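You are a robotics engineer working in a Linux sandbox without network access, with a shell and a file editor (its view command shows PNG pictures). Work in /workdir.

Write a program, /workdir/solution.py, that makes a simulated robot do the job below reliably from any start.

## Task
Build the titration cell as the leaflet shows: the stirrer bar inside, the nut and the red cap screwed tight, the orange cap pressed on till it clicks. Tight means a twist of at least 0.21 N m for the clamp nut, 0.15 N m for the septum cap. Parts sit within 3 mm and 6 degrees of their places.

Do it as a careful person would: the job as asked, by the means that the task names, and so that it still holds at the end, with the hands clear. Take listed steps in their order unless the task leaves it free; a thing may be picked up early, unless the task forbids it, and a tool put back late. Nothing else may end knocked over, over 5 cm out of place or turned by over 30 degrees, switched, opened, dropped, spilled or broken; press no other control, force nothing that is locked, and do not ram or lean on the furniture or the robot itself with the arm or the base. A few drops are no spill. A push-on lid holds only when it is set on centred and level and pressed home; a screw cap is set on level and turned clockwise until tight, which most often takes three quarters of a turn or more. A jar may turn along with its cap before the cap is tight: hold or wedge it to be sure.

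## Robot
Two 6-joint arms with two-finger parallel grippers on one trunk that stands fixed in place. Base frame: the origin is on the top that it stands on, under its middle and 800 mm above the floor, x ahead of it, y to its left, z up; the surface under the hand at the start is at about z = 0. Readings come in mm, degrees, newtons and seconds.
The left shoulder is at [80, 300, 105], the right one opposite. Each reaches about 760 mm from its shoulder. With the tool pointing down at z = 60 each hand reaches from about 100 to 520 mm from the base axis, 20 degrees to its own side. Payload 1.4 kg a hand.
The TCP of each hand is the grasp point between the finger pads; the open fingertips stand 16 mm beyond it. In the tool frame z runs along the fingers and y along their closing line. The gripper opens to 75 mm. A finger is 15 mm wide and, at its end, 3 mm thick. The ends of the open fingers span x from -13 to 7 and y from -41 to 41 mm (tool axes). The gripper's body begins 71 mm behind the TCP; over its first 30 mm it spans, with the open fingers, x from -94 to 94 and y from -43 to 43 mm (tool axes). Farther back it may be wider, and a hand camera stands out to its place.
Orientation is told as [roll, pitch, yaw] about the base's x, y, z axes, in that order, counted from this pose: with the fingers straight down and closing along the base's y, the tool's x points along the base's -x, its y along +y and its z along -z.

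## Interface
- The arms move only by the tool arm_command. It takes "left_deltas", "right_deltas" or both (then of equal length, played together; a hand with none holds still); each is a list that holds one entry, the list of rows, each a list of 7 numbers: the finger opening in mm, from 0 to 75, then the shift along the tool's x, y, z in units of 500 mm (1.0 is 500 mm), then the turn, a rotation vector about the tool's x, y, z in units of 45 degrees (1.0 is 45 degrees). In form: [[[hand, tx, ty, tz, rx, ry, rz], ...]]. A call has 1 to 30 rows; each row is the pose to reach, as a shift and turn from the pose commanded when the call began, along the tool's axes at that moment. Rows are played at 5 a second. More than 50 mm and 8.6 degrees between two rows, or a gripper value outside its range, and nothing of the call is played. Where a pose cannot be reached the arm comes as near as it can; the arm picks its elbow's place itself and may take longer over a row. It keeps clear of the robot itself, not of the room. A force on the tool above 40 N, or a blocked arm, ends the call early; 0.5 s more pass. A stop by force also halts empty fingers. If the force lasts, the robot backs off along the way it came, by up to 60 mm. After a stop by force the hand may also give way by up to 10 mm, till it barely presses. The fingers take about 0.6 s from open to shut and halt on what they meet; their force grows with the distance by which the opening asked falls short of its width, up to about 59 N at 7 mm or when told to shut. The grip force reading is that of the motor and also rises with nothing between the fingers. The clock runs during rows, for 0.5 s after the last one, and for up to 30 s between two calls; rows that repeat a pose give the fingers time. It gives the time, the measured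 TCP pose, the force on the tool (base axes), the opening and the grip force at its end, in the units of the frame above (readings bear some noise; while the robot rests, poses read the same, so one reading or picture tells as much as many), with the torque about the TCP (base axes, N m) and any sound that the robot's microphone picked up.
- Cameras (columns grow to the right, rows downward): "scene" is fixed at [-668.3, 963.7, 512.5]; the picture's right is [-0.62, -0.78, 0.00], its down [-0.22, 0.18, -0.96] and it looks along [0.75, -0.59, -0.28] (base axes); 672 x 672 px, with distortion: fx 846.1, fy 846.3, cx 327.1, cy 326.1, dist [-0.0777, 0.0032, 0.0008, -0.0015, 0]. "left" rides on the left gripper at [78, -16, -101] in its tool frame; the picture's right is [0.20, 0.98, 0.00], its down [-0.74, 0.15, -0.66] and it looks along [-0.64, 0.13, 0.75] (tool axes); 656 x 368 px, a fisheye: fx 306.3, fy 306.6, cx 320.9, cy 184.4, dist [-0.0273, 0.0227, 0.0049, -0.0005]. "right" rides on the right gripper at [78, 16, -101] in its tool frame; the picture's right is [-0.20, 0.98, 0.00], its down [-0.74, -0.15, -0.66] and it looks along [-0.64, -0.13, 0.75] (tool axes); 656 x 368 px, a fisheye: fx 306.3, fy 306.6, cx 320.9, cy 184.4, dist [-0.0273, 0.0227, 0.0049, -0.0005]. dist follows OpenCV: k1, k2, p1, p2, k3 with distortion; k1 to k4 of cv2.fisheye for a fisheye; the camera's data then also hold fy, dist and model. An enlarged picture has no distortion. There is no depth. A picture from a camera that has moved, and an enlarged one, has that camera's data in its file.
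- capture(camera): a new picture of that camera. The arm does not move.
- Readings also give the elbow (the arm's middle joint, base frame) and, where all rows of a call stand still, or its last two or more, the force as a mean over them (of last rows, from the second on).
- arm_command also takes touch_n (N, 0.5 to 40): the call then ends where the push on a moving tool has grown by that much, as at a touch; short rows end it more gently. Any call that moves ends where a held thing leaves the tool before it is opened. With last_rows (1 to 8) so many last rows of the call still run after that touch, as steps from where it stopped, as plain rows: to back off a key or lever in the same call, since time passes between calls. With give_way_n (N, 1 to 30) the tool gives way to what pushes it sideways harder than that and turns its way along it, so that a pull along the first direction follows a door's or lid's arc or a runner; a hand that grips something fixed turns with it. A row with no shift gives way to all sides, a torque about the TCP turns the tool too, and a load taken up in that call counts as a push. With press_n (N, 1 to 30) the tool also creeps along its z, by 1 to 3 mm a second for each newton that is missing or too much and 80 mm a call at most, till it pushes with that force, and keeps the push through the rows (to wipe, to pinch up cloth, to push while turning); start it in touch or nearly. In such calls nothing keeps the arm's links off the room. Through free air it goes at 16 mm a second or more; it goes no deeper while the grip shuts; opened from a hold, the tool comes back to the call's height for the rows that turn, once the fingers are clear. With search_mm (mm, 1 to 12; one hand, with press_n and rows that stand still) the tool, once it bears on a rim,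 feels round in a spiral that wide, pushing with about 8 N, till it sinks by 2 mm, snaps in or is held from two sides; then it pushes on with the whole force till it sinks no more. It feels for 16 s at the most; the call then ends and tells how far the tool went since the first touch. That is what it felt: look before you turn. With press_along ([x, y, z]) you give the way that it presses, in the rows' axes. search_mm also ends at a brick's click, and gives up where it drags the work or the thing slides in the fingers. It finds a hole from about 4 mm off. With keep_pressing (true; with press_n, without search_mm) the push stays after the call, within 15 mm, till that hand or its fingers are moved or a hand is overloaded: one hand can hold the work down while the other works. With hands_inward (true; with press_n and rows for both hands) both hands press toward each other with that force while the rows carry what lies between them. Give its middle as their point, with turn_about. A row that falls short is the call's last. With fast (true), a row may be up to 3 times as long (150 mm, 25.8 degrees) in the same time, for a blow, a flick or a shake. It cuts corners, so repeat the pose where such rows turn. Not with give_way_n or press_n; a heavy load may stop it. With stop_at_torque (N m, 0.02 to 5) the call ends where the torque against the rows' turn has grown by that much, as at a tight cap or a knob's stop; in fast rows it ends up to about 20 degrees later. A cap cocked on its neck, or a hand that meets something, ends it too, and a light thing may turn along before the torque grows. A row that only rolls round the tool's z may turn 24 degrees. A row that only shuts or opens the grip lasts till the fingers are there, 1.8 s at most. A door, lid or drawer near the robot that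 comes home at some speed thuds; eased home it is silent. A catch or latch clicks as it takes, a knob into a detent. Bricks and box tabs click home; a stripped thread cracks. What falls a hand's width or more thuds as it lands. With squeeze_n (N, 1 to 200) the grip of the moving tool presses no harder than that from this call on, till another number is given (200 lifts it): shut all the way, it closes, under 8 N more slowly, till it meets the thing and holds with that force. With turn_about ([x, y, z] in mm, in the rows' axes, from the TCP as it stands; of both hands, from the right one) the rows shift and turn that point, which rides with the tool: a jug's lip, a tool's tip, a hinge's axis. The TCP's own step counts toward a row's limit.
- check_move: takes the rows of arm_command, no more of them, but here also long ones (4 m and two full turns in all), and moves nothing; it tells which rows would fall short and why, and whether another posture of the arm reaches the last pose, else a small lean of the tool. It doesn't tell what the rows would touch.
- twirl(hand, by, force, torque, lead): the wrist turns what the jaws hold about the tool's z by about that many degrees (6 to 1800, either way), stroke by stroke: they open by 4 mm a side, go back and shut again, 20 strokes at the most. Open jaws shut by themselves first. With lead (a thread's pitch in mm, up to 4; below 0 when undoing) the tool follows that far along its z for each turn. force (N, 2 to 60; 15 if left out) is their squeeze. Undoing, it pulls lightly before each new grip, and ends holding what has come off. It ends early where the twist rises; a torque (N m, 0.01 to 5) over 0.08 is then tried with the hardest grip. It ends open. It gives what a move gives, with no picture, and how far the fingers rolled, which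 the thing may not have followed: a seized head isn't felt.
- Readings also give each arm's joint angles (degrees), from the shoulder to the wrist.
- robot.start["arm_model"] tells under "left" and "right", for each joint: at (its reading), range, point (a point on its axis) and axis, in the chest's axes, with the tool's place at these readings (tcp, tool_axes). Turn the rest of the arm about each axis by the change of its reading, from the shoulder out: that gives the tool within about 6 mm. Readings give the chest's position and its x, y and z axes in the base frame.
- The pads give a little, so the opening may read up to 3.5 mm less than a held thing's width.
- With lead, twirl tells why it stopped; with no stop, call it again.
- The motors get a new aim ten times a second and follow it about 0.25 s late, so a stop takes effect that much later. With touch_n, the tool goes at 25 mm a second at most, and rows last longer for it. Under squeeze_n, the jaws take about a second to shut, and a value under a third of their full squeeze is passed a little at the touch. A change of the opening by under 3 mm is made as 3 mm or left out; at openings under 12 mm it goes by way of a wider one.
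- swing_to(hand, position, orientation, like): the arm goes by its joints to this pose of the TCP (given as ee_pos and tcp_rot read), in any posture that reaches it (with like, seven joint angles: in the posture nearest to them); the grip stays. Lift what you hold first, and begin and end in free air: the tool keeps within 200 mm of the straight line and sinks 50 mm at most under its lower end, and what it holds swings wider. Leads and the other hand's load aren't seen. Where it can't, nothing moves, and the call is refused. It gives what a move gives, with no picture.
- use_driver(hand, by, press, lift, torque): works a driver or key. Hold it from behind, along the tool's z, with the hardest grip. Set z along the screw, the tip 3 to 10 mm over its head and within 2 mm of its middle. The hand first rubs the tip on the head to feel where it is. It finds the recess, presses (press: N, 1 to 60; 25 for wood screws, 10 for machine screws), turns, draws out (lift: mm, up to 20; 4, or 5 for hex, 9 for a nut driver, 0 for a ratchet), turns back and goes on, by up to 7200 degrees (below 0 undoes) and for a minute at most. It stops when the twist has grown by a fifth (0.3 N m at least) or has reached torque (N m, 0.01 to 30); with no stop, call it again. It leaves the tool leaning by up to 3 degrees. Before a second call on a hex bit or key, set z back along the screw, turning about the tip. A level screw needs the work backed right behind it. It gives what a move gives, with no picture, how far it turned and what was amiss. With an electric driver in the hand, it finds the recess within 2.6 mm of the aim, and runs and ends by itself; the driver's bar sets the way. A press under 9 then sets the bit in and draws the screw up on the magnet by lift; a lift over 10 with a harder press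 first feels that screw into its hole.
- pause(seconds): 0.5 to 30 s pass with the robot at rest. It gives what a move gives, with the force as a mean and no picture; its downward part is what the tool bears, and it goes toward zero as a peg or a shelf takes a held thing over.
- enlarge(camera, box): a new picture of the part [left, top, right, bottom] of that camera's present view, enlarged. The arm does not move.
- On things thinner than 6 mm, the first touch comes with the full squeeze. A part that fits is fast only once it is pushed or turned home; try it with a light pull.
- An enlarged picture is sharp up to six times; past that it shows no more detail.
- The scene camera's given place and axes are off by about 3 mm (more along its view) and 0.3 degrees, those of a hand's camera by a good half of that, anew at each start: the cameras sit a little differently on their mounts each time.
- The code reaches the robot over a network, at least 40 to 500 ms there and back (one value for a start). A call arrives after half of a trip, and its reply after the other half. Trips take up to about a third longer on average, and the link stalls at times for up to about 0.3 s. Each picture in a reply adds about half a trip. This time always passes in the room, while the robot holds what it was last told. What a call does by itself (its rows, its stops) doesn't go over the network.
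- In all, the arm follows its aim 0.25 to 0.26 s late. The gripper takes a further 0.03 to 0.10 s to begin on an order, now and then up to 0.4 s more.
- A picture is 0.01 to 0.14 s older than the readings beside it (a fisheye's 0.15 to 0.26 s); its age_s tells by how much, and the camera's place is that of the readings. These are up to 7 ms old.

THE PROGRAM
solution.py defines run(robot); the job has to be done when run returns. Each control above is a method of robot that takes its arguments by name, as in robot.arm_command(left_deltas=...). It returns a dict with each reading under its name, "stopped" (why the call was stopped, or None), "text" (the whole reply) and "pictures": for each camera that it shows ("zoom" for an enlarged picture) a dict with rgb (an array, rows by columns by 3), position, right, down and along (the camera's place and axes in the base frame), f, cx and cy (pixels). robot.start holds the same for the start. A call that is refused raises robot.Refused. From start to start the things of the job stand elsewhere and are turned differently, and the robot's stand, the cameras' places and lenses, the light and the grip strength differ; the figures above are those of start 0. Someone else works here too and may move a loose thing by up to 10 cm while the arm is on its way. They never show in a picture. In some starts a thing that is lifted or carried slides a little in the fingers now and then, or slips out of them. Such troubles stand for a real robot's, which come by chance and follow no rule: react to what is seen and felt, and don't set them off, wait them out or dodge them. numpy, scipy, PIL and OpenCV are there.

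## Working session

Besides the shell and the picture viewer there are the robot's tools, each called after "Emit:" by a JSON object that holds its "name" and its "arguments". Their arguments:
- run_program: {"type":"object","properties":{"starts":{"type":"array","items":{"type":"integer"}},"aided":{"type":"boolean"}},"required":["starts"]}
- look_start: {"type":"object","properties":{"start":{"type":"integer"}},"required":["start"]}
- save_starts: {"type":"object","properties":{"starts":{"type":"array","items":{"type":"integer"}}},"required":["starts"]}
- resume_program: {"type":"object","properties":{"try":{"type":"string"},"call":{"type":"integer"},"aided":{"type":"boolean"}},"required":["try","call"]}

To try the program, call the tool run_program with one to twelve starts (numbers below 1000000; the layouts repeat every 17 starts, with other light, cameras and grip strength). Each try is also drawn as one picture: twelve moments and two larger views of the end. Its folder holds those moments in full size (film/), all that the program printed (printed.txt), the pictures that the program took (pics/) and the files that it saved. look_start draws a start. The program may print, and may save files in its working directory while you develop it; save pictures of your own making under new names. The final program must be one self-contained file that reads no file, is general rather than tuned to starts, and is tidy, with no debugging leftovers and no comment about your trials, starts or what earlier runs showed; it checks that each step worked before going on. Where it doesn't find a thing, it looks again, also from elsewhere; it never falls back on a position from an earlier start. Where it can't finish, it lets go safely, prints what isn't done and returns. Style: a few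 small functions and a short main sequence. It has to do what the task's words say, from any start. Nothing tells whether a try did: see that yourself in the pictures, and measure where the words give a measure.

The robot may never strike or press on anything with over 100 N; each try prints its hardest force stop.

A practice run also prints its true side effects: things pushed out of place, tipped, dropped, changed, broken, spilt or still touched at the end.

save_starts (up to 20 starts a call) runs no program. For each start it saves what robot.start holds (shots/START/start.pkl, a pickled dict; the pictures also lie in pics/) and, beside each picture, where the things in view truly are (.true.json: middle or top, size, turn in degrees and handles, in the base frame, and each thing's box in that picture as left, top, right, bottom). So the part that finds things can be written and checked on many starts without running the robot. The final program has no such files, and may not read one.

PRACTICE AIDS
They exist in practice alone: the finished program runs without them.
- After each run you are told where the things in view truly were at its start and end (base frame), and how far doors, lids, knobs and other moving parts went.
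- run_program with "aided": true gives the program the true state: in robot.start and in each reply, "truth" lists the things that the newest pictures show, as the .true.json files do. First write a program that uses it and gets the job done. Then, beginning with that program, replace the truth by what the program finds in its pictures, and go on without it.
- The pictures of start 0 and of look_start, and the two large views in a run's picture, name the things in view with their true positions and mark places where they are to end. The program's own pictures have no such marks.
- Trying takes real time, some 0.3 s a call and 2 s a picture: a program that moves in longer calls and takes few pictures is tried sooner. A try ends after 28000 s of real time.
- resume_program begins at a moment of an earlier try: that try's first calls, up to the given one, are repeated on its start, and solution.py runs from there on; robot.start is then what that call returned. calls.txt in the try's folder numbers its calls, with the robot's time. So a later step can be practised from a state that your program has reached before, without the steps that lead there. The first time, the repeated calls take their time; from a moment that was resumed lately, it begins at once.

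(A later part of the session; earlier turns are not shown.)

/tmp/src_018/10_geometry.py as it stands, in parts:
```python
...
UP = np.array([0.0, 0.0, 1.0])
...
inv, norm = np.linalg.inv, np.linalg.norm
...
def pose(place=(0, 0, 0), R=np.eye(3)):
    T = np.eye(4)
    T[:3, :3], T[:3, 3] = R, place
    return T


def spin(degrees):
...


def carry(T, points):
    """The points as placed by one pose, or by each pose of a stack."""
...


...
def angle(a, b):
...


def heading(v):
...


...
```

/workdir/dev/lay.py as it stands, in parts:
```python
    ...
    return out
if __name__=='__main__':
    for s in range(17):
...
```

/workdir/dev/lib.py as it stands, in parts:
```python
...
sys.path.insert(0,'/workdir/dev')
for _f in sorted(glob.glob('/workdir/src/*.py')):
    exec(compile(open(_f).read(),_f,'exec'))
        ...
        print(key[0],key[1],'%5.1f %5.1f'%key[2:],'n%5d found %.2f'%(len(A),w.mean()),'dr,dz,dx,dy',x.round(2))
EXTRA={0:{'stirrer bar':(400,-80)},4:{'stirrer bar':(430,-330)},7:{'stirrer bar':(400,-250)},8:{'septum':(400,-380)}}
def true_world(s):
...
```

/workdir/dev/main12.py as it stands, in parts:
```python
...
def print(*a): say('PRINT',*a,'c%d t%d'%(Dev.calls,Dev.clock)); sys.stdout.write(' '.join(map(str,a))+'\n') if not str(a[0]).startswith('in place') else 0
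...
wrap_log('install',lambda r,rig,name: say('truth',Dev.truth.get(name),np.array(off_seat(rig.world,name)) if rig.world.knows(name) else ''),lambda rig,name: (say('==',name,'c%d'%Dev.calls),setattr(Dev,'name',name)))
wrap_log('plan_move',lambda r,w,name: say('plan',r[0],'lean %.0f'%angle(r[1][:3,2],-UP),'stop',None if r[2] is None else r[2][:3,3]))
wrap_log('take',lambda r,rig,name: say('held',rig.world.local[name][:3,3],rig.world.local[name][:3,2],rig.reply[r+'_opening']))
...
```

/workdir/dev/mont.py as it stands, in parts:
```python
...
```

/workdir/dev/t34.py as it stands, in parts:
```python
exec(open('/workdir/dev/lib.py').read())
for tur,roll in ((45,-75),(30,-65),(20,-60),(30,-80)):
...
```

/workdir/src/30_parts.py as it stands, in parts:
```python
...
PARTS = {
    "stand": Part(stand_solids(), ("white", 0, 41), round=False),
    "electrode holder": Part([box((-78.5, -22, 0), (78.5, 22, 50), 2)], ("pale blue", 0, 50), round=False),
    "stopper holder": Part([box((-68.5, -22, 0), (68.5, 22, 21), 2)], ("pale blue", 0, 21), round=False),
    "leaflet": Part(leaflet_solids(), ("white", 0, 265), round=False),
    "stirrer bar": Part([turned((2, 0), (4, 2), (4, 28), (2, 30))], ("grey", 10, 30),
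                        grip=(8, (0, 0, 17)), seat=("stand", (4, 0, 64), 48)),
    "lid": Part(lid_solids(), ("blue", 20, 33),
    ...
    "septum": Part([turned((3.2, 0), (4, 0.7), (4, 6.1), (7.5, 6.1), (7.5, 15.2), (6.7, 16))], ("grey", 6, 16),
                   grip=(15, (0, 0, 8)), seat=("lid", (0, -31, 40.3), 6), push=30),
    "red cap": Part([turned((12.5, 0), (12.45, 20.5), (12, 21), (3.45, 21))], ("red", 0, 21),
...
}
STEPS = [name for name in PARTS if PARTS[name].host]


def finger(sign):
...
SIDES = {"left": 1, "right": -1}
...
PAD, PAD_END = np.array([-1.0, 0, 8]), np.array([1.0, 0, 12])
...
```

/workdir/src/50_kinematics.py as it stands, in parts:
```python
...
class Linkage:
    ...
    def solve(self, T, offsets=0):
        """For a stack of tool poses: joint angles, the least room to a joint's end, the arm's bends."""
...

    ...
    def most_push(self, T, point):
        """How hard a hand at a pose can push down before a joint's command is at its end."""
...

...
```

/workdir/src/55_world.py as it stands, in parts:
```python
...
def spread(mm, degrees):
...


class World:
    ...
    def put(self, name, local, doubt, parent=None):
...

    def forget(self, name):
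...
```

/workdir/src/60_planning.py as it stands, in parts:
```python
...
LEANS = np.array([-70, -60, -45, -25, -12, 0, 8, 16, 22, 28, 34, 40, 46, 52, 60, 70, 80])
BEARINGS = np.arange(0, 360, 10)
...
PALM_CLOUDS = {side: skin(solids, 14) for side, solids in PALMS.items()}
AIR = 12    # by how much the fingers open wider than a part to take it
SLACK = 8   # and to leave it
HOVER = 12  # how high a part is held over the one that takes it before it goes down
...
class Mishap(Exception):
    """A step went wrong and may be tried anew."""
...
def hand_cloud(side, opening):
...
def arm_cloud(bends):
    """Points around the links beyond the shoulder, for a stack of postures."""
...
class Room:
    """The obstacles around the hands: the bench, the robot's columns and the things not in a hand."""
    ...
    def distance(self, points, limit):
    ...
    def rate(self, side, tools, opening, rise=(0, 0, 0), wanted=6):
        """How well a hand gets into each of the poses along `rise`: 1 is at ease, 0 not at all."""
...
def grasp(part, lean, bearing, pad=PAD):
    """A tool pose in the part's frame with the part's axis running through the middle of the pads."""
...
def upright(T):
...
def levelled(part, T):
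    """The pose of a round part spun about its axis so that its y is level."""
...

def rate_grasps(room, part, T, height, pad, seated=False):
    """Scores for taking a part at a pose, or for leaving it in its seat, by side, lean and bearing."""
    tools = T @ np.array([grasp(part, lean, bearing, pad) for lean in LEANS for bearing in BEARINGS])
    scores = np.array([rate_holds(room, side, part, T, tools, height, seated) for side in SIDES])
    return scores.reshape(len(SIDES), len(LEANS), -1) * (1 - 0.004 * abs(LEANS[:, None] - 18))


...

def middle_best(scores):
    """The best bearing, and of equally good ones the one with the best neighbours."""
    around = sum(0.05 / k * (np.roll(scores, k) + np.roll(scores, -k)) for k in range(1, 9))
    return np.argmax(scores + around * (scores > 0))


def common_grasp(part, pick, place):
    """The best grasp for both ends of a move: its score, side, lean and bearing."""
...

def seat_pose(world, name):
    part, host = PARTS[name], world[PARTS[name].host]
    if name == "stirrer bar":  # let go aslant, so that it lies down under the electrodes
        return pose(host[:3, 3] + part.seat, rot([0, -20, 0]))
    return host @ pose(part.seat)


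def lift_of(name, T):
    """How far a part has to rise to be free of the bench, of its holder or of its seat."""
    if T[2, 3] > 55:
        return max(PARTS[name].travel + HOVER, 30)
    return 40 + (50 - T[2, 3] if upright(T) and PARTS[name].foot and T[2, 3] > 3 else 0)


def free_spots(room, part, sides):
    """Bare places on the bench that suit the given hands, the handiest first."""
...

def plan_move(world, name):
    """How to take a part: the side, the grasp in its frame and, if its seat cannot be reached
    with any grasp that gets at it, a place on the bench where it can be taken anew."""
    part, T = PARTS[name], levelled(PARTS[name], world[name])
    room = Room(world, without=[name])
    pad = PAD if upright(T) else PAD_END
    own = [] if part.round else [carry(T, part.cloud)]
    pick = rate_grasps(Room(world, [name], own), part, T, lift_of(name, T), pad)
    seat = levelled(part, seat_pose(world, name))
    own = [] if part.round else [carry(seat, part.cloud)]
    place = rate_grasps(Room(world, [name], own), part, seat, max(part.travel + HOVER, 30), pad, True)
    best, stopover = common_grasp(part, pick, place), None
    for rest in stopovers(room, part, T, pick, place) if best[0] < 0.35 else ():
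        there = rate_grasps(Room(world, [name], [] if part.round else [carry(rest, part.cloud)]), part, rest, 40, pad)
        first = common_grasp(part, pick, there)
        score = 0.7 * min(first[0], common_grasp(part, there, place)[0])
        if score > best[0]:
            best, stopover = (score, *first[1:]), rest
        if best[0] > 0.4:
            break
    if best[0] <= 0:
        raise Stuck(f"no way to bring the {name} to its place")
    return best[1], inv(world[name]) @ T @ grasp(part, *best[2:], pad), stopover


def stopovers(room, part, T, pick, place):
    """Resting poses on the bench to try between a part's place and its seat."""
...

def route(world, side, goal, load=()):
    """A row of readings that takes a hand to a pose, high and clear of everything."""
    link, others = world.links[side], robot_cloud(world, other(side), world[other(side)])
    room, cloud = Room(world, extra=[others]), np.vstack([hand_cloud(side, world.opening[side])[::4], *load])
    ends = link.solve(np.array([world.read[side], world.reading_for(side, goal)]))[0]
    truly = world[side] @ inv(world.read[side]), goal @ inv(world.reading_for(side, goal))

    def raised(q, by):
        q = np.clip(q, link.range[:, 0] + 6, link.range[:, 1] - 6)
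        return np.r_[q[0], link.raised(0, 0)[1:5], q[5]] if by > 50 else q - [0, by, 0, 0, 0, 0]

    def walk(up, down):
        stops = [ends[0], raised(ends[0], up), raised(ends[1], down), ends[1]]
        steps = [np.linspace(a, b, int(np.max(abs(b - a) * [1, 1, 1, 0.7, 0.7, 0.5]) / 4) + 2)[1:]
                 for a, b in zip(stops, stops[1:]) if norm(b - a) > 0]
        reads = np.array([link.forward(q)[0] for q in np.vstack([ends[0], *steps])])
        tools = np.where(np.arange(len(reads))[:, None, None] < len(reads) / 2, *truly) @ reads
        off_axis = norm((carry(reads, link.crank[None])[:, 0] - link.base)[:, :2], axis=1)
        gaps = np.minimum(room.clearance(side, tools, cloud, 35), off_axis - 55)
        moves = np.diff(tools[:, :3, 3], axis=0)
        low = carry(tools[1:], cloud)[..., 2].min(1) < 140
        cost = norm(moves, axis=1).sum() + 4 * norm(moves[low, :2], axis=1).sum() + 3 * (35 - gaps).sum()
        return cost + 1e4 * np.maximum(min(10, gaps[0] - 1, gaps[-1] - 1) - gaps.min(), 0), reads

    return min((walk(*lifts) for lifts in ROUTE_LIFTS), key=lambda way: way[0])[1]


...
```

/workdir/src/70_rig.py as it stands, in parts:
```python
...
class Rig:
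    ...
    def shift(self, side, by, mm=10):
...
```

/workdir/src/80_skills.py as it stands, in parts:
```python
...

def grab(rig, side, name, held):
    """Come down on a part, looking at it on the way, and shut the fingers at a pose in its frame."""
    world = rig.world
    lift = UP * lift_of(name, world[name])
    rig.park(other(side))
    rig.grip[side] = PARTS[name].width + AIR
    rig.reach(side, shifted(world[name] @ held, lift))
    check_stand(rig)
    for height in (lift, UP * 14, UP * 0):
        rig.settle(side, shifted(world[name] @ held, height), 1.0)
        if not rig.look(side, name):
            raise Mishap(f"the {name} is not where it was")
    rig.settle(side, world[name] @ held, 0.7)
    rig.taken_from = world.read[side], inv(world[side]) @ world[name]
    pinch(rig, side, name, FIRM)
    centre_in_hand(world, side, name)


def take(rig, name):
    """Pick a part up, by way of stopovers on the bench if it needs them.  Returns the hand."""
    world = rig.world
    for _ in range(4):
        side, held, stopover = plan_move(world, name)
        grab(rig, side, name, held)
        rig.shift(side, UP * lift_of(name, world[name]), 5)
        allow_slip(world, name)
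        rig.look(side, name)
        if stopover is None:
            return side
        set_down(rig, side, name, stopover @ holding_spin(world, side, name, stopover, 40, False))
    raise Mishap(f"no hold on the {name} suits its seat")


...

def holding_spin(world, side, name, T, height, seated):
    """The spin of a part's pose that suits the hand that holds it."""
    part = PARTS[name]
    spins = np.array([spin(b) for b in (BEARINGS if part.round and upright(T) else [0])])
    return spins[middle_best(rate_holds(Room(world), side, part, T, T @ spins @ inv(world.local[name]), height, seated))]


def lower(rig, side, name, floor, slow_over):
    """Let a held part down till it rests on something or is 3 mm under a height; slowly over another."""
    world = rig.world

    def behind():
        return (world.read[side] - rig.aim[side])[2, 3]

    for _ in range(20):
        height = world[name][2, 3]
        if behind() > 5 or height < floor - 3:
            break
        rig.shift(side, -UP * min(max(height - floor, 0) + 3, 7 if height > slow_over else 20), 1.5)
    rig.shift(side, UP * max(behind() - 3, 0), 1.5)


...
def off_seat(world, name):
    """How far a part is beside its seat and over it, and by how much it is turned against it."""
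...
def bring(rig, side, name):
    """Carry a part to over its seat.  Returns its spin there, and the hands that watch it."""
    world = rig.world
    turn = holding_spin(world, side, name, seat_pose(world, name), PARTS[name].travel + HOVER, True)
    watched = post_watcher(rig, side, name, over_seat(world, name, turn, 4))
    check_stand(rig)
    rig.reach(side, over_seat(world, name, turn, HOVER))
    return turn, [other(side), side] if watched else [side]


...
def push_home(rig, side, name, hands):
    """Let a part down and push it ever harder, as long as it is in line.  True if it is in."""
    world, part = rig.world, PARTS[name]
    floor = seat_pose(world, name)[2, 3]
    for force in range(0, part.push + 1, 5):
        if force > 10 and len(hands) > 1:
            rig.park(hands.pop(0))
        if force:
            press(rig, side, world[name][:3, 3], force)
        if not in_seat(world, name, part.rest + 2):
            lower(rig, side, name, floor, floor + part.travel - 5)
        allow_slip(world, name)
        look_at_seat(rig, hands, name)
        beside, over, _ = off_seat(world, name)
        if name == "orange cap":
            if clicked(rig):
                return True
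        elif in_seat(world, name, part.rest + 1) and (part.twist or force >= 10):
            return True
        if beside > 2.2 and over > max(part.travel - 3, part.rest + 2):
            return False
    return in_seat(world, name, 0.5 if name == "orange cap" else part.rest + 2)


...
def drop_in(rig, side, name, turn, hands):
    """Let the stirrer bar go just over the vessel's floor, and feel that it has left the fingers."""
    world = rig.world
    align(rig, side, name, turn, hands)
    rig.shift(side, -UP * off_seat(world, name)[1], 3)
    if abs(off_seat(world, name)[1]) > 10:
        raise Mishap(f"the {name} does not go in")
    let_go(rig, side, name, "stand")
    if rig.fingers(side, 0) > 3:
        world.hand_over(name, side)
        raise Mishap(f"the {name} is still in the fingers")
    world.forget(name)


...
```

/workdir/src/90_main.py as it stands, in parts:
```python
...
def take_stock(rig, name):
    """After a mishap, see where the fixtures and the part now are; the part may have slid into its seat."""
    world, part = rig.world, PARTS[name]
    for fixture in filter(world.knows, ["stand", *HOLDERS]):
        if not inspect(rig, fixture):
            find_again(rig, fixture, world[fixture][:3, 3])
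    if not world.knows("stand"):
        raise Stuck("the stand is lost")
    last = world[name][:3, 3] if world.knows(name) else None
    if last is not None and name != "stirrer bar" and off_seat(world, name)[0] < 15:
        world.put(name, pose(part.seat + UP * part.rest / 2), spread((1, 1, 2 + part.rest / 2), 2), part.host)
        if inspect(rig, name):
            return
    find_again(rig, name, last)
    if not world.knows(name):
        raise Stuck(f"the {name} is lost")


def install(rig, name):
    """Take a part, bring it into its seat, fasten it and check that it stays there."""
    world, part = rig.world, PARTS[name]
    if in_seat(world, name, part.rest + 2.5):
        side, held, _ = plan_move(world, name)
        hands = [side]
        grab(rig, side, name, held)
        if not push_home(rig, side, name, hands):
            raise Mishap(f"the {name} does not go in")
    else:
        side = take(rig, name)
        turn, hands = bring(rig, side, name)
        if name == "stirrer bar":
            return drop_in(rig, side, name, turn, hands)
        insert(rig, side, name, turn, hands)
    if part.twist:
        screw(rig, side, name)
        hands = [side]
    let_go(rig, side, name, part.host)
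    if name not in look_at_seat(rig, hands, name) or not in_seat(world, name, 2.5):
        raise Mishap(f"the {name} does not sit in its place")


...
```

```bash
cd /workdir; python3 dev/lay.py | sed -n '4p;5p;7p;8p;11p;12p;15p'; cat > dev/t35.py <<'E'
exec(open('/workdir/dev/lib.py').read())
def staged(s,name):
    w=true_world(s)
    for n in STEPS[:STEPS.index(name)]:
        if n=='stirrer bar': w.forget(n)
        else: w.put(n,pose(PARTS[n].seat),spread(1,1),PARTS[n].host)
    return w
def table(s,name):
    w=staged(s,name); part=PARTS[name]; T=levelled(part,w[name]); pad=PAD if upright(T) else PAD_END
    own=[] if part.round else [carry(T,part.cloud)]
    pick=rate_grasps(Room(w,[name],own),part,T,lift_of(name,T),pad)
    seat=levelled(part,seat_pose(w,name)); own=[] if part.round else [carry(seat,part.cloud)]
    place=rate_grasps(Room(w,[name],own),part,seat,max(part.travel+HOVER,30),pad,True)
    print(s,name,T[:3,3],seat[:3,3],common_grasp(part,pick,place))
    print('      ',' '.join('%3d'%l for l in LEANS))
    for k,sd in enumerate(SIDES):
        print(sd[0],'pick',' '.join('%3d'%(100*x) for x in pick[k].max(1))); print(sd[0],'seat',' '.join('%3d'%(100*x) for x in place[k].max(1)))
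if __name__=='__main__':
    for a in sys.argv[1:]:
        s,n=a.split(':'); table(int(s),[k for k in PARTS if k.startswith(n)][0])
E
python3 dev/t35.py 3:sep 10:sep 7:stir 14:stir 14:yel 11:lid 6:green 4:yel
```

```text
3 stand(413,-133,46) lid(164,-134,110) bar(174,-418) sept(170,-309) stop(262,-258) blue(355,-371) green(362,50) tube(340,-425) nut(-1,147) red(296,45) org(265,229) EH(355,-371,-105) SH(210,-340,-90) leaf(516,239,-88)
4 stand(304,15,10) lid(376,271,-25) sept(301,-192) stop(188,-255) blue(367,-204) green(507,-133) tube(374,-260) nut(183,175) red(299,152) org(128,-45) EH(367,-204,-83) SH(250,-188,-82) leaf(578,368,-91)
6 stand(353,-87,-166) lid(339,112,-162) bar(187,-424) sept(170,-372) stop(290,-260) blue(478,-353) green(311,-493) tube(472,-409) nut(192,-93) red(437,162) org(195,69) EH(478,-353,-96) SH(260,-390,-90) leaf(581,155,-89)
7 stand(346,80,-86) lid(356,272,-92) sept(309,-330) stop(134,-157) blue(489,-64) green(232,-37) tube(490,-120) nut(242,242) red(419,368) org(323,434) EH(489,-64,-89) SH(260,-190,-90) leaf(572,343,-90)
10 stand(373,-35,-29) lid(241,205,-33) bar(102,103) sept(149,-310) stop(193,-70) blue(318,-258) green(142,71) tube(304,-312) nut(232,34) red(276,374) org(234,90) EH(318,-258,-104) SH(210,-240,-90) leaf(533,329,-90)
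11 stand(194,-93,-78) lid(135,100,6) bar(357,-451) sept(299,-494) stop(352,-90) blue(406,-329) green(333,9) tube(412,-384) nut(284,76) red(398,-144) org(345,-171) EH(406,-329,-84) SH(210,-340,-90) leaf(508,224,-88)
14 stand(437,98,87) lid(220,379,22) bar(307,-114) sept(460,-73) stop(378,-190) blue(386,-74) green(326,-207) tube(374,-129) nut(367,435) red(370,232) org(285,94) EH(386,-74,-102) SH(260,-90,-90) leaf(542,485,-95)
3 septum [ 170. -309.    0.] [ 442.28 -161.27  146.  ] (np.float64(0.0), 'left', np.int64(-70), np.int64(0))
       -70 -60 -45 -25 -12   0   8  16  22  28  34  40  46  52  60  70  80
l pick   0   0   0   0   0   0   0   0   0   0   0   0   0   0   0   0   0
l seat   0   0   0   0   0   0   0   0   0   0   0   0   0  68  71  76  73
r pick   0   0   0   0   0   0   0   0   0   0   0   0   0   0   0   0   0
r seat  27  30  41  34   0   0   0   0  73  70  69  67  67  68  71  76  73
10 septum [ 149. -310.    0.] [353.27 -70.6  146.  ] (np.float64(0.5049822745640832), 'right', np.int64(-25), np.int64(300))
       -70 -60 -45 -25 -12   0   8  16  22  28  34  40  46  52  60  70  80
l pick   0   0   0   0   0   0   0   0   0   0   0   0   0   0   0   0   0
l seat  27  28  41   0   0   0   0   0   0  58  69  67  67  68  71  76  73
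r pick   0   0   0  82  88  73   0   0   0   0   0   0   0   0   0   0   0
r seat  27  31  41  48   0   0   0  40  73  70  69  67  67  68  71  76  73
7 stirrer bar [ 400. -250.    0.] [340.32  79.32  64.  ] (np.float64(0.20153737220095977), 'right', np.int64(8), np.int64(0))
       -70 -60 -45 -25 -12   0   8  16  22  28  34  40  46  52  60  70  80
l pick   0   0   0   0   0   0   0   0   0   0   0   0   0  86   0   0   0
l seat   0   0   0   0  32  92  19   0   0   0   0   0   0   0   0   0   0
r pick   0   0   0  82  88  92  96  99  98  96  93  91  88  86   0   0   0
r seat   0   0   0   0   0   0  19   0   0   0   0   0   0   0   0   0   0
14 stirrer bar [ 307. -114.    0.] [450.69  97.49  64.  ] (np.float64(0.12228549641923595), 'left', np.int64(0), np.int64(190))
       -70 -60 -45 -25 -12   0   8  16  22  28  34  40  46  52  60  70  80
l pick   0   0   0  32  88  11   0  99  98  96  93  91  88  86   0   0   0
l seat   0   0   0   0   0  92  20   0   0   0   0   0   0   0   0   0   0
r pick   0   0   0  43  88  92  96  99  98  96  93  91  88  86   0   0   0
r seat   0   0   0   0   0   0   0   0   0   0   0   0   0   0   0   0   0
14 yellow stopper [ 378. -190.    0.] [427.87 120.51 124.1 ] (np.float64(0.16031750813908344), 'right', np.int64(46), np.int64(110))
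       -70 -60 -45 -25 -12   0   8  16  22  28  34  40  46  52  60  70  80
l pick   0   0   0   0   0   0   0   0   0   0   0   0   0   0   0   0   0
l seat   0  25  39  27   0   0   0  16  98  96  93  91  88  86  83  79  75
r pick   0   0   0  82  88  92   0  29   0   0   3  23  15  10   0   0   0
r seat   0   0   0   0   0   0   0   0   0   0   0   0  21  54  75  49  14
11 lid [136.67  84.09   0.  ] [184.51 -95.02 105.7 ] (np.float64(0.2945153202095662), 'left', np.int64(34), np.int64(300))
       -70 -60 -45 -25 -12   0   8  16  22  28  34  40  46  52  60  70  80
l pick   0   0   0   0  24  92  96  99  98  96  93  91  88  86  18   0   0
l seat   0   0  39   2   0   0   0   0   0  25  49  48  47  45  44  42   0
r pick   0   0   0   0   0  87  96  99  98  96  93  91  88  64  18   0   0
r seat   0   0  39  43   0   0  13  53  52  51  50  49  47  46  44  42  40
6 green electrode [ 311. -493.    0.] [350.65 -77.59  72.1 ] (np.float64(0.0), 'left', np.int64(-70), np.int64(0))
       -70 -60 -45 -25 -12   0   8  16  22  28  34  40  46  52  60  70  80
l pick   0   0   0   0   0   0   0   0   0   0   0   0   0   0   0   0   0
l seat   0   0   0   0   0   0   0   0   0   0   0  91  88  86  78  60   0
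r pick  64  68  74  82  88  55  96  99  98  96  93  91  88  86  83  79  75
r seat   0   0   0   0   0   0   0   0   0   0   0   0   0   0   0   0   0
4 yellow stopper [ 172.06 -256.39    9.  ] [323.88  28.96 124.1 ] (np.float64(0.1482716583402607), 'right', np.int64(80), np.int64(10))
       -70 -60 -45 -25 -12   0   8  16  22  28  34  40  46  52  60  70  80
l pick   0   0   0   0   0   0   0   0   0   0   0   0   0   0   0   0   0
l seat   0  48  74  40   2   0   0  25  70  96  93  91  88  86  83  79  70
r pick   0   0   0   0   0   0   0   0   0   0   0   0   0   0   0   0  32
r seat   0   0   0   0   0   0   0   0  98  96  93  91  88  86  71  44  14
```

```bash
cd /workdir; cat > dev/t36.py <<'E'
exec(open('/workdir/dev/t35.py').read().split("if __name__")[0])
s,name=3,'septum'; w=staged(s,name); part=PARTS[name]; T=w[name]; room=Room(w,[name]); side='right'
for lean in (-45,-35,-25,-18,-12,0,8):
    tools=T@np.array([grasp(part,lean,b) for b in range(0,360,10)])
    tools=np.array([pose(T[:3,3])@grasp(part,lean,b) for b in range(0,360,10)])
    q,rm,bends=w.links[side].solve(tools); cloud=hand_cloud(side,part.width+AIR)
    allowance=np.clip((-8-cloud[:,2])/8,0,7); d=room.distance(carry(tools,cloud),20)-allowance
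    hand=d.min(1); arm=room.distance(arm_cloud(bends),40).min(1)-15
    ok=[(b*10,int(rm[b]),round(hand[b],1),int(arm[b]),cloud[d[b].argmin()].round().astype(int).tolist()) for b in range(36) if rm[b]>0 and hand[b]>-3]
    print(lean,ok)
E
python3 dev/t36.py
```

```text
-45 []
-35 [(70, 23, np.float64(-0.1), 82, [-19, -23, -11]), (80, 25, np.float64(0.2), 82, [-19, -23, -11]), (90, 26, np.float64(-0.1), 82, [-19, -23, -11]), (100, 24, np.float64(0.3), 82, [4, -16, 16]), (110, 20, np.float64(0.2), 82, [2, -17, 14]), (240, 20, np.float64(-0.5), 34, [-90, -32, -40]), (250, 24, np.float64(0.4), 82, [2, 16, 16]), (340, 17, np.float64(-2.6), 8, [-53, -29, -34]), (350, 17, np.float64(-2.8), 22, [-53, -29, -34])]
-25 [(0, 21, np.float64(-0.3), 104, [-40, -24, -16]), (60, 25, np.float64(-0.4), 104, [-40, -24, -16]), (70, 25, np.float64(-0.1), 104, [-40, -24, -16]), (80, 26, np.float64(0.1), 104, [-32, -23, -11]), (90, 25, np.float64(0.0), 104, [-31, -23, -11]), (100, 22, np.float64(0.2), 104, [7, -16, 16]), (110, 19, np.float64(0.4), 29, [7, -18, 7]), (240, 19, np.float64(0.4), 24, [5, 18, 10]), (250, 22, np.float64(0.3), 104, [7, 16, 10]), (260, 25, np.float64(0.4), 104, [7, 16, 13]), (270, 26, np.float64(-1.9), 104, [-83, 30, -38]), (280, 25, np.float64(-2.9), 104, [-90, 32, -40]), (290, 25, np.float64(-3.0), 104, [-90, 14, -40]), (300, 24, np.float64(-2.8), 104, [-90, -14, -40]), (320, 22, np.float64(-2.9), 104, [-90, -27, -40]), (330, 22, np.float64(-0.5), 104, [-40, -14, -16]), (340, 22, np.float64(-0.6), 104, [-40, -14, -16]), (350, 21, np.float64(-0.6), 104, [-40, 14, -16])]
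-18 [(10, 24, np.float64(-2.9), 117, [100, 6, -103]), (20, 25, np.float64(-1.7), 117, [-90, 14, -40]), (30, 25, np.float64(0.4), 117, [-31, -22, -7]), (40, 25, np.float64(-1.8), 117, [-90, -14, -40]), (50, 26, np.float64(-1.5), 117, [-90, -32, -40]), (60, 26, np.float64(0.4), 117, [-5, -18, 7]), (70, 26, np.float64(0.3), 117, [-21, -14, -3]), (80, 26, np.float64(0.4), 117, [-31, -15, -7]), (90, 24, np.float64(0.2), 117, [-10, -18, 9]), (100, 22, np.float64(0.3), 117, [2, -19, 4]), (110, 19, np.float64(0.2), 29, [2, -18, 10]), (240, 19, np.float64(0.5), 23, [4, 16, 16]), (250, 21, np.float64(0.3), 117, [2, 18, 7]), (260, 24, np.float64(0.4), 117, [7, 16, 13]), (270, 26, np.float64(0.1), 117, [-5, 18, 9]), (280, 26, np.float64(0.3), 117, [-5, 18, 10]), (290, 26, np.float64(0.4), 117, [-31, 22, -7]), (300, 26, np.float64(0.5), 117, [-11, 16, 10]), (310, 25, np.float64(0.4), 117, [-31, 18, -7]), (320, 25, np.float64(0.4), 117, [-7, 19, 4]), (330, 25, np.float64(0.4), 117, [-13, 16, 8]), (340, 24, np.float64(0.3), 117, [-15, 14, 4]), (350, 24, np.float64(-2.7), 117, [100, 6, -103])]
-12 [(50, 27, np.float64(0.3), 126, [-14, -14, 0]), (60, 27, np.float64(0.2), 126, [-5, -18, 7]), (70, 27, np.float64(0.6), 126, [-8, -16, 12]), (80, 25, np.float64(0.2), 126, [-5, -18, 10]), (90, 23, np.float64(0.1), 126, [2, -19, 4]), (100, 21, np.float64(0.5), 34, [5, -17, 14]), (110, 20, np.float64(0.4), 26, [2, -18, 10]), (240, 19, np.float64(0.4), 27, [5, 18, 10]), (250, 21, np.float64(0.1), 126, [7, 16, 10]), (260, 23, np.float64(0.3), 126, [2, 18, 10]), (270, 25, np.float64(0.2), 126, [-20, 18, 2]), (280, 27, np.float64(0.3), 126, [-19, 20, -1]), (290, 27, np.float64(0.4), 126, [-5, 18, 9]), (300, 27, np.float64(0.3), 126, [-21, 14, -2]), (310, 27, np.float64(0.3), 126, [-14, 14, 0]), (320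, 27, np.float64(0.4), 126, [-14, 14, 0]), (330, 27, np.float64(0.6), 126, [-10, 19, 4])]
0 [(50, 26, np.float64(0.3), 138, [-17, -14, 2]), (60, 25, np.float64(0.4), 138, [-5, -18, 9]), (70, 24, np.float64(0.4), 138, [-7, -20, 2]), (80, 24, np.float64(0.2), 138, [-3, -18, 9]), (90, 23, np.float64(0.2), 138, [5, -18, 9]), (100, 22, np.float64(0.1), 31, [0, -18, 9]), (110, 21, np.float64(0.3), 28, [7, -16, 13]), (240, 21, np.float64(0.4), 29, [5, 18, 10]), (250, 22, np.float64(0.3), 33, [7, 16, 13]), (260, 23, np.float64(0.3), 138, [2, 18, 10]), (270, 23, np.float64(0.2), 138, [-3, 18, 9]), (280, 24, np.float64(0.4), 138, [0, 18, 7]), (290, 25, np.float64(0.4), 138, [-5, 18, 10]), (300, 26, np.float64(0.4), 138, [-17, 20, 2]), (310, 27, np.float64(0.5), 138, [-20, 18, 2]), (320, 27, np.float64(0.3), 138, [-20, 20, 2]), (330, 28, np.float64(-1.8), 138, [100, 6, -103])]
8 [(0, 24, np.float64(3.9), 144, [-17, -18, 4]), (10, 24, np.float64(1.9), 144, [-17, -19, 4]), (20, 24, np.float64(-2.9), 144, [100, 6, -124]), (50, 24, np.float64(0.4), 144, [-15, -14, 6]), (60, 24, np.float64(0.5), 144, [-5, -18, 7]), (70, 23, np.float64(0.5), 144, [-11, -16, 10]), (80, 23, np.float64(0.2), 144, [-3, -18, 9]), (90, 23, np.float64(0.3), 144, [7, -18, 9]), (100, 21, np.float64(0.3), 34, [0, -19, 4]), (110, 12, np.float64(0.5), 33, [7, -16, 13]), (240, 11, np.float64(0.3), 34, [7, 16, 13]), (250, 21, np.float64(0.6), 144, [5, 20, 2]), (260, 23, np.float64(0.3), 144, [0, 19, 4]), (270, 23, np.float64(0.1), 144, [-3, 18, 9]), (280, 23, np.float64(0.5), 144, [0, 18, 7]), (290, 24, np.float64(0.2), 144, [-5, 18, 10]), (300, 24, np.float64(0.3), 144, [-5, 18, 7]), (310, 24, np.float64(0.5), 144, [-15, 14, 6]), (320, 24, np.float64(0.2), 144, [-11, 16, 10]), (330, 24, np.float64(-1.6), 144, [84, 6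, -103]), (350, 24, np.float64(-3.0), 144, [76, 30, -103])]
```

```bash
cd /workdir; cat > /tmp/patch.py <<'E'
def edit(f):
    global s,fn; fn='/workdir/src/'+f; s=open(fn).read()
def cut(a,b,new):
    global s
    i=s.index(a); j=s.index(b,i); s=s[:i]+new+s[j:]; open(fn,'w').write(s)
def sub(a,b):
    global s
    assert a in s,a; s=s.replace(a,b); open(fn,'w').write(s)
edit('30_parts.py')
sub('(4, 0, 64), 48)','(0, 0, 64), 48)'); sub('6), push=30)','6), push=20)')
sub('''STEPS = [name for name in PARTS if PARTS[name].host]
''','''STEPS = [name for name in PARTS if PARTS[name].host]
BAR, CAP = "stirrer bar", "orange cap"
''')
edit('60_planning.py')
cut('AIR = 12','HOVER','''AIRS = (12, 6, 4)  # by how much the fingers open wider than a part to take it, the less where room is short
SLACK = 8  # and to leave it
ASLANT = 15  # the least tilt at which the stirrer bar is let go, so that it lies down under the electrodes
''')
cut('def rate_grasps(','def middle_best(','''def grasps(part, pad=PAD):
    return np.array([grasp(part, lean, bearing, pad) for lean in LEANS for bearing in BEARINGS])


def rate_holds(room, side, name, T, tools, air, seated=False):
    """Scores for tool poses that take a part at a pose, or that push it into its seat and leave it."""
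    part = PARTS[name]
    scores = room.rate(side, tools, part.width + air, UP * lift_of(name, T), 6 if air >= SLACK else 3)
    for i in np.flatnonzero(scores) if seated and part.push else ():
        scores[i] *= np.clip(room.world.links[side].most_push(tools[i], T[:3, 3]) / part.push, 0, 1) ** 8
    return scores


def rate_grasps(world, name, T, pad, air, seated=False):
    """Scores for all grasps of a part at a pose, by side, lean and bearing."""
    part = PARTS[name]
    room = Room(world, [name], [] if part.round else [carry(T, part.cloud)])
    scores = np.array([rate_holds(room, side, name, T, T @ grasps(part, pad), air, seated) for side in SIDES])
    return scores.reshape(len(SIDES), len(LEANS), -1) * (1 - 0.004 * abs(LEANS[:, None] - 18))


''')
cut('def seat_pose(','def lift_of(','''def seat_pose(world, name):
    return world[PARTS[name].host] @ pose(PARTS[name].seat)


''')
cut('def plan_move(','def route(','''def stopovers(world, name, T, pick, place):
    """Resting poses on the bench to try between a part's place and its seat."""
    part, sides = PARTS[name], [list(SIDES)[scores.max((1, 2)).argmax()] for scores in (pick, place)]
    for spot in free_spots(Room(world, [name]), part, sides):
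        for turn in () if part.foot else (0,) if part.round else (0, 90, 45, 135):
            yield pose(spot) @ spin(turn)
        for turn in () if upright(T) else (0, 90, 180, 270):
            yield pose(spot) @ spin(turn - heading(T[:3, 2])) @ pose(UP * T[2, 3], T[:3, :3])


def plan_move(world, name):
    """How to take a part: the side, the grasp in its frame, the fingers' opening and, if its seat
    cannot be reached with any grasp that gets at it, a pose on the bench where it can be taken anew."""
    part, T = PARTS[name], levelled(PARTS[name], world[name])
    pad = PAD if upright(T) else PAD_END
    place = rate_grasps(world, name, levelled(part, seat_pose(world, name)), pad, SLACK, True)
    if name == BAR:
        place = np.stack([place[:, abs(LEANS - lean) >= ASLANT].max(1) for lean in LEANS], 1)
    for air in AIRS:
        pick = rate_grasps(world, name, T, pad, air)
        if pick.max() > 0.25:
            break
    best, stopover = common_grasp(part, pick, place), None
    for rest in stopovers(world, name, T, pick, place) if best[0] < 0.25 else ():
        there = rate_grasps(world, name, rest, pad, AIRS[0])
        first = common_grasp(part, pick, there)
        score = 0.7 * min(first[0], common_grasp(part, there, place)[0])
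        if score > best[0]:
            best, stopover = (score, *first[1:]), rest
        if best[0] > 0.4:
            break
    if best[0] <= 0:
        raise Mishap(f"no way to bring the {name} to its place")
    return best[1], inv(world[name]) @ T @ grasp(part, *best[2:], pad), part.width + air, stopover


def holding_turn(world, side, name, T, seated):
    """The turn of a part's pose that suits the hand that holds it."""
    part, held = PARTS[name], world.local[name]
    turns = np.array([spin(b) for b in (BEARINGS if part.round and upright(T) else [0])])
    if name == BAR and seated:
        turns = np.array([turn for turn in grasps(part) @ held if angle(turn[:3, 2], UP) > ASLANT - 3])
    scores = rate_holds(Room(world), side, name, T, T @ turns @ inv(held), SLACK if seated else AIRS[0], seated)
    return turns[middle_best(scores)]


''')
edit('80_skills.py')
cut('def holding_spin(','def lower(','')
sub('holding_spin(world, side, name, stopover, 40, False)','holding_turn(world, side, name, stopover, False)')
sub('holding_spin(world, side, name, seat_pose(world, name), PARTS[name].travel + HOVER, True)','holding_turn(world, side, name, seat_pose(world, name), True)')
sub('def grab(rig, side, name, held):','def grab(rig, side, name, held, opening):')
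sub('rig.grip[side] = PARTS[name].width + AIR\n','rig.grip[side] = opening\n')
sub('side, held, stopover = plan_move(world, name)\n        grab(rig, side, name, held)','side, held, opening, stopover = plan_move(world, name)\n        grab(rig, side, name, held, opening)')
sub('PARTS[name].width + AIR','PARTS[name].width + AIRS[0]')
sub('name == "orange cap"','name == CAP')
sub('''    rig.shift(side, -UP * off_seat(world, name)[1], 3)
    if abs(off_seat(world, name)[1]) > 10:
''','''    if not rig.shift(side, -UP * (PARTS[name].travel + 3), 3):
''')
edit('90_main.py')
sub('side, held, _ = plan_move(world, name)','side, held, opening, _ = plan_move(world, name)')
sub('grab(rig, side, name, held)','grab(rig, side, name, held, opening)')
sub('"stirrer bar"','BAR')
E
python3 /tmp/patch.py; sed -i "s/'stop',None if r\[2\] is None else r\[2\]\[:3,3\]/'stop',None if r[3] is None else (r[3][:3,3],r[3][:3,2]),'air',r[2]-PARTS[name].width/" dev/main12.py
cat > dev/t35.py <<'E'
exec(open('/workdir/dev/lib.py').read())
def staged(s,name):
    w=true_world(s)
    for n in STEPS[:STEPS.index(name)]:
        if n=='stirrer bar': w.forget(n)
        else: w.put(n,pose(PARTS[n].seat),spread(1,1),PARTS[n].host)
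    return w
_cg=common_grasp; scores=[]
def common_grasp(*a): r=_cg(*a); scores.append(r[0]); return r
def chain(w,name):
    out=''
    for k in range(4):
        scores.clear()
        try: side,held,op,stop=plan_move(w,name)
        except Mishap: return out+'FAIL'
        out+='%s%d'%(side[0],angle(held[:3,2],-UP))+('a%d'%(op-PARTS[name].width) if op-PARTS[name].width<12 else '')
        if stop is None: return out+('(%.2f)'%scores[0] if scores[0]<.45 else '')
        out+='*' if upright(stop) else '_'; w.put(name,stop,spread(1,1))
    return out+'LOOP'
if __name__=='__main__':
    for s in map(int,sys.argv[1:]): print(s,*(chain(staged(s,n),n) for n in STEPS),flush=True)
E
time (python3 dev/t35.py 0 1 2 3 4 5 6 7 8 > /tmp/a.txt & python3 dev/t35.py 9 10 11 12 13 14 15 16 > /tmp/b.txt; wait); cat /tmp/a.txt /tmp/b.txt
```

```text
0 r7 r52 l33 r27 l21 r21 r33 l33 r33 l33
1 r7 l34 l15 r21 l21 r27 r33 r39 r27 l33
2 l7 l21 l45 l15 l21 r45 l39 l39 l39 l33
3 r7 r22 l33 r27a6 r33 r27 r33 r39 r33 r33
4 r7 l22 l15 r21 l21 r79_r59 r33 r59 r33 l33
5 r7 l34 l45 r15 r21 l27 r33 r33 r27 l33
6 r7 l22 r15 r21 l27 r21 r33 r15*l39 r27 r33
7 r7 l21 l33 r27 l21 l21 l45 l45 r39 l33
8 r7 r34 l45 r27 l27 l24(0.36) r33 l39 r33 r33
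9 r7 l40 r27a6 r15 l39 r21 r33 r33 r27 r33
10 r7 r22 l21 r24 l33 r21 r33 r39 r33 r33
11 r7 l34(0.29) r21 r21 r21 l27 r33 r39 r33 l33
12 l33 l27 l21 r39 l21 r27 r33 r33 r33 l33
13 r7 r21 l39 r15 r21 r21 r33 r39 r27 r33
14 l39 l28 l21 l27 l27 r0*l21 l33 l59(0.42) l33 l33
15 r7 r21 r33 r27 l39 r27 r33 r39 r39 r45(0.13)
16 r7 l21 l45 l21 l21 r33 r33 r33 r33 l33
real	4m50.796s
user	8m45.355s
sys	0m1.221s
```

```bash
cd /workdir && ls && ls dev src && wc -l src/*.py
```

```text
dev
pics
runs
shots
solution.py
src
start0
dev:
base.py
crop.py
devtools.py
ex.py
fake.py
lay.py
lib.py
m2.py
main1.py
main10.py
main11.py
main12.py
main2.py
main3.py
main4.py
main5.py
main6.py
main7.py
main8.py
main9.py
meas.py
mk.sh
mont.py
prof.py
sh.py
t1.py
t10.py
t11.py
t12.py
t13.py
t14.py
t15.py
t16.py
t17.py
t18.py
t19.py
t2.py
t20.py
t21.py
t22.py
t23.py
t24.py
t25.py
t26.py
t27.py
t28.py
t29.py
t3.py
t30.py
t31.py
t32.py
t33.py
t34.py
t35.py
t36.py
t4.py
t5.py
t6.py
t7.py
t8.py
t9.py

src:
10_geometry.py
20_solids.py
30_parts.py
40_vision.py
50_kinematics.py
55_world.py
60_planning.py
70_rig.py
75_finding.py
80_skills.py
90_main.py
   93 src/10_geometry.py
  123 src/20_solids.py
  116 src/30_parts.py
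  135 src/40_vision.py
   96 src/50_kinematics.py
  199 src/55_world.py
  253 src/60_planning.py
  116 src/70_rig.py
  247 src/75_finding.py
  324 src/80_skills.py
   97 src/90_main.py
 1799 total
```

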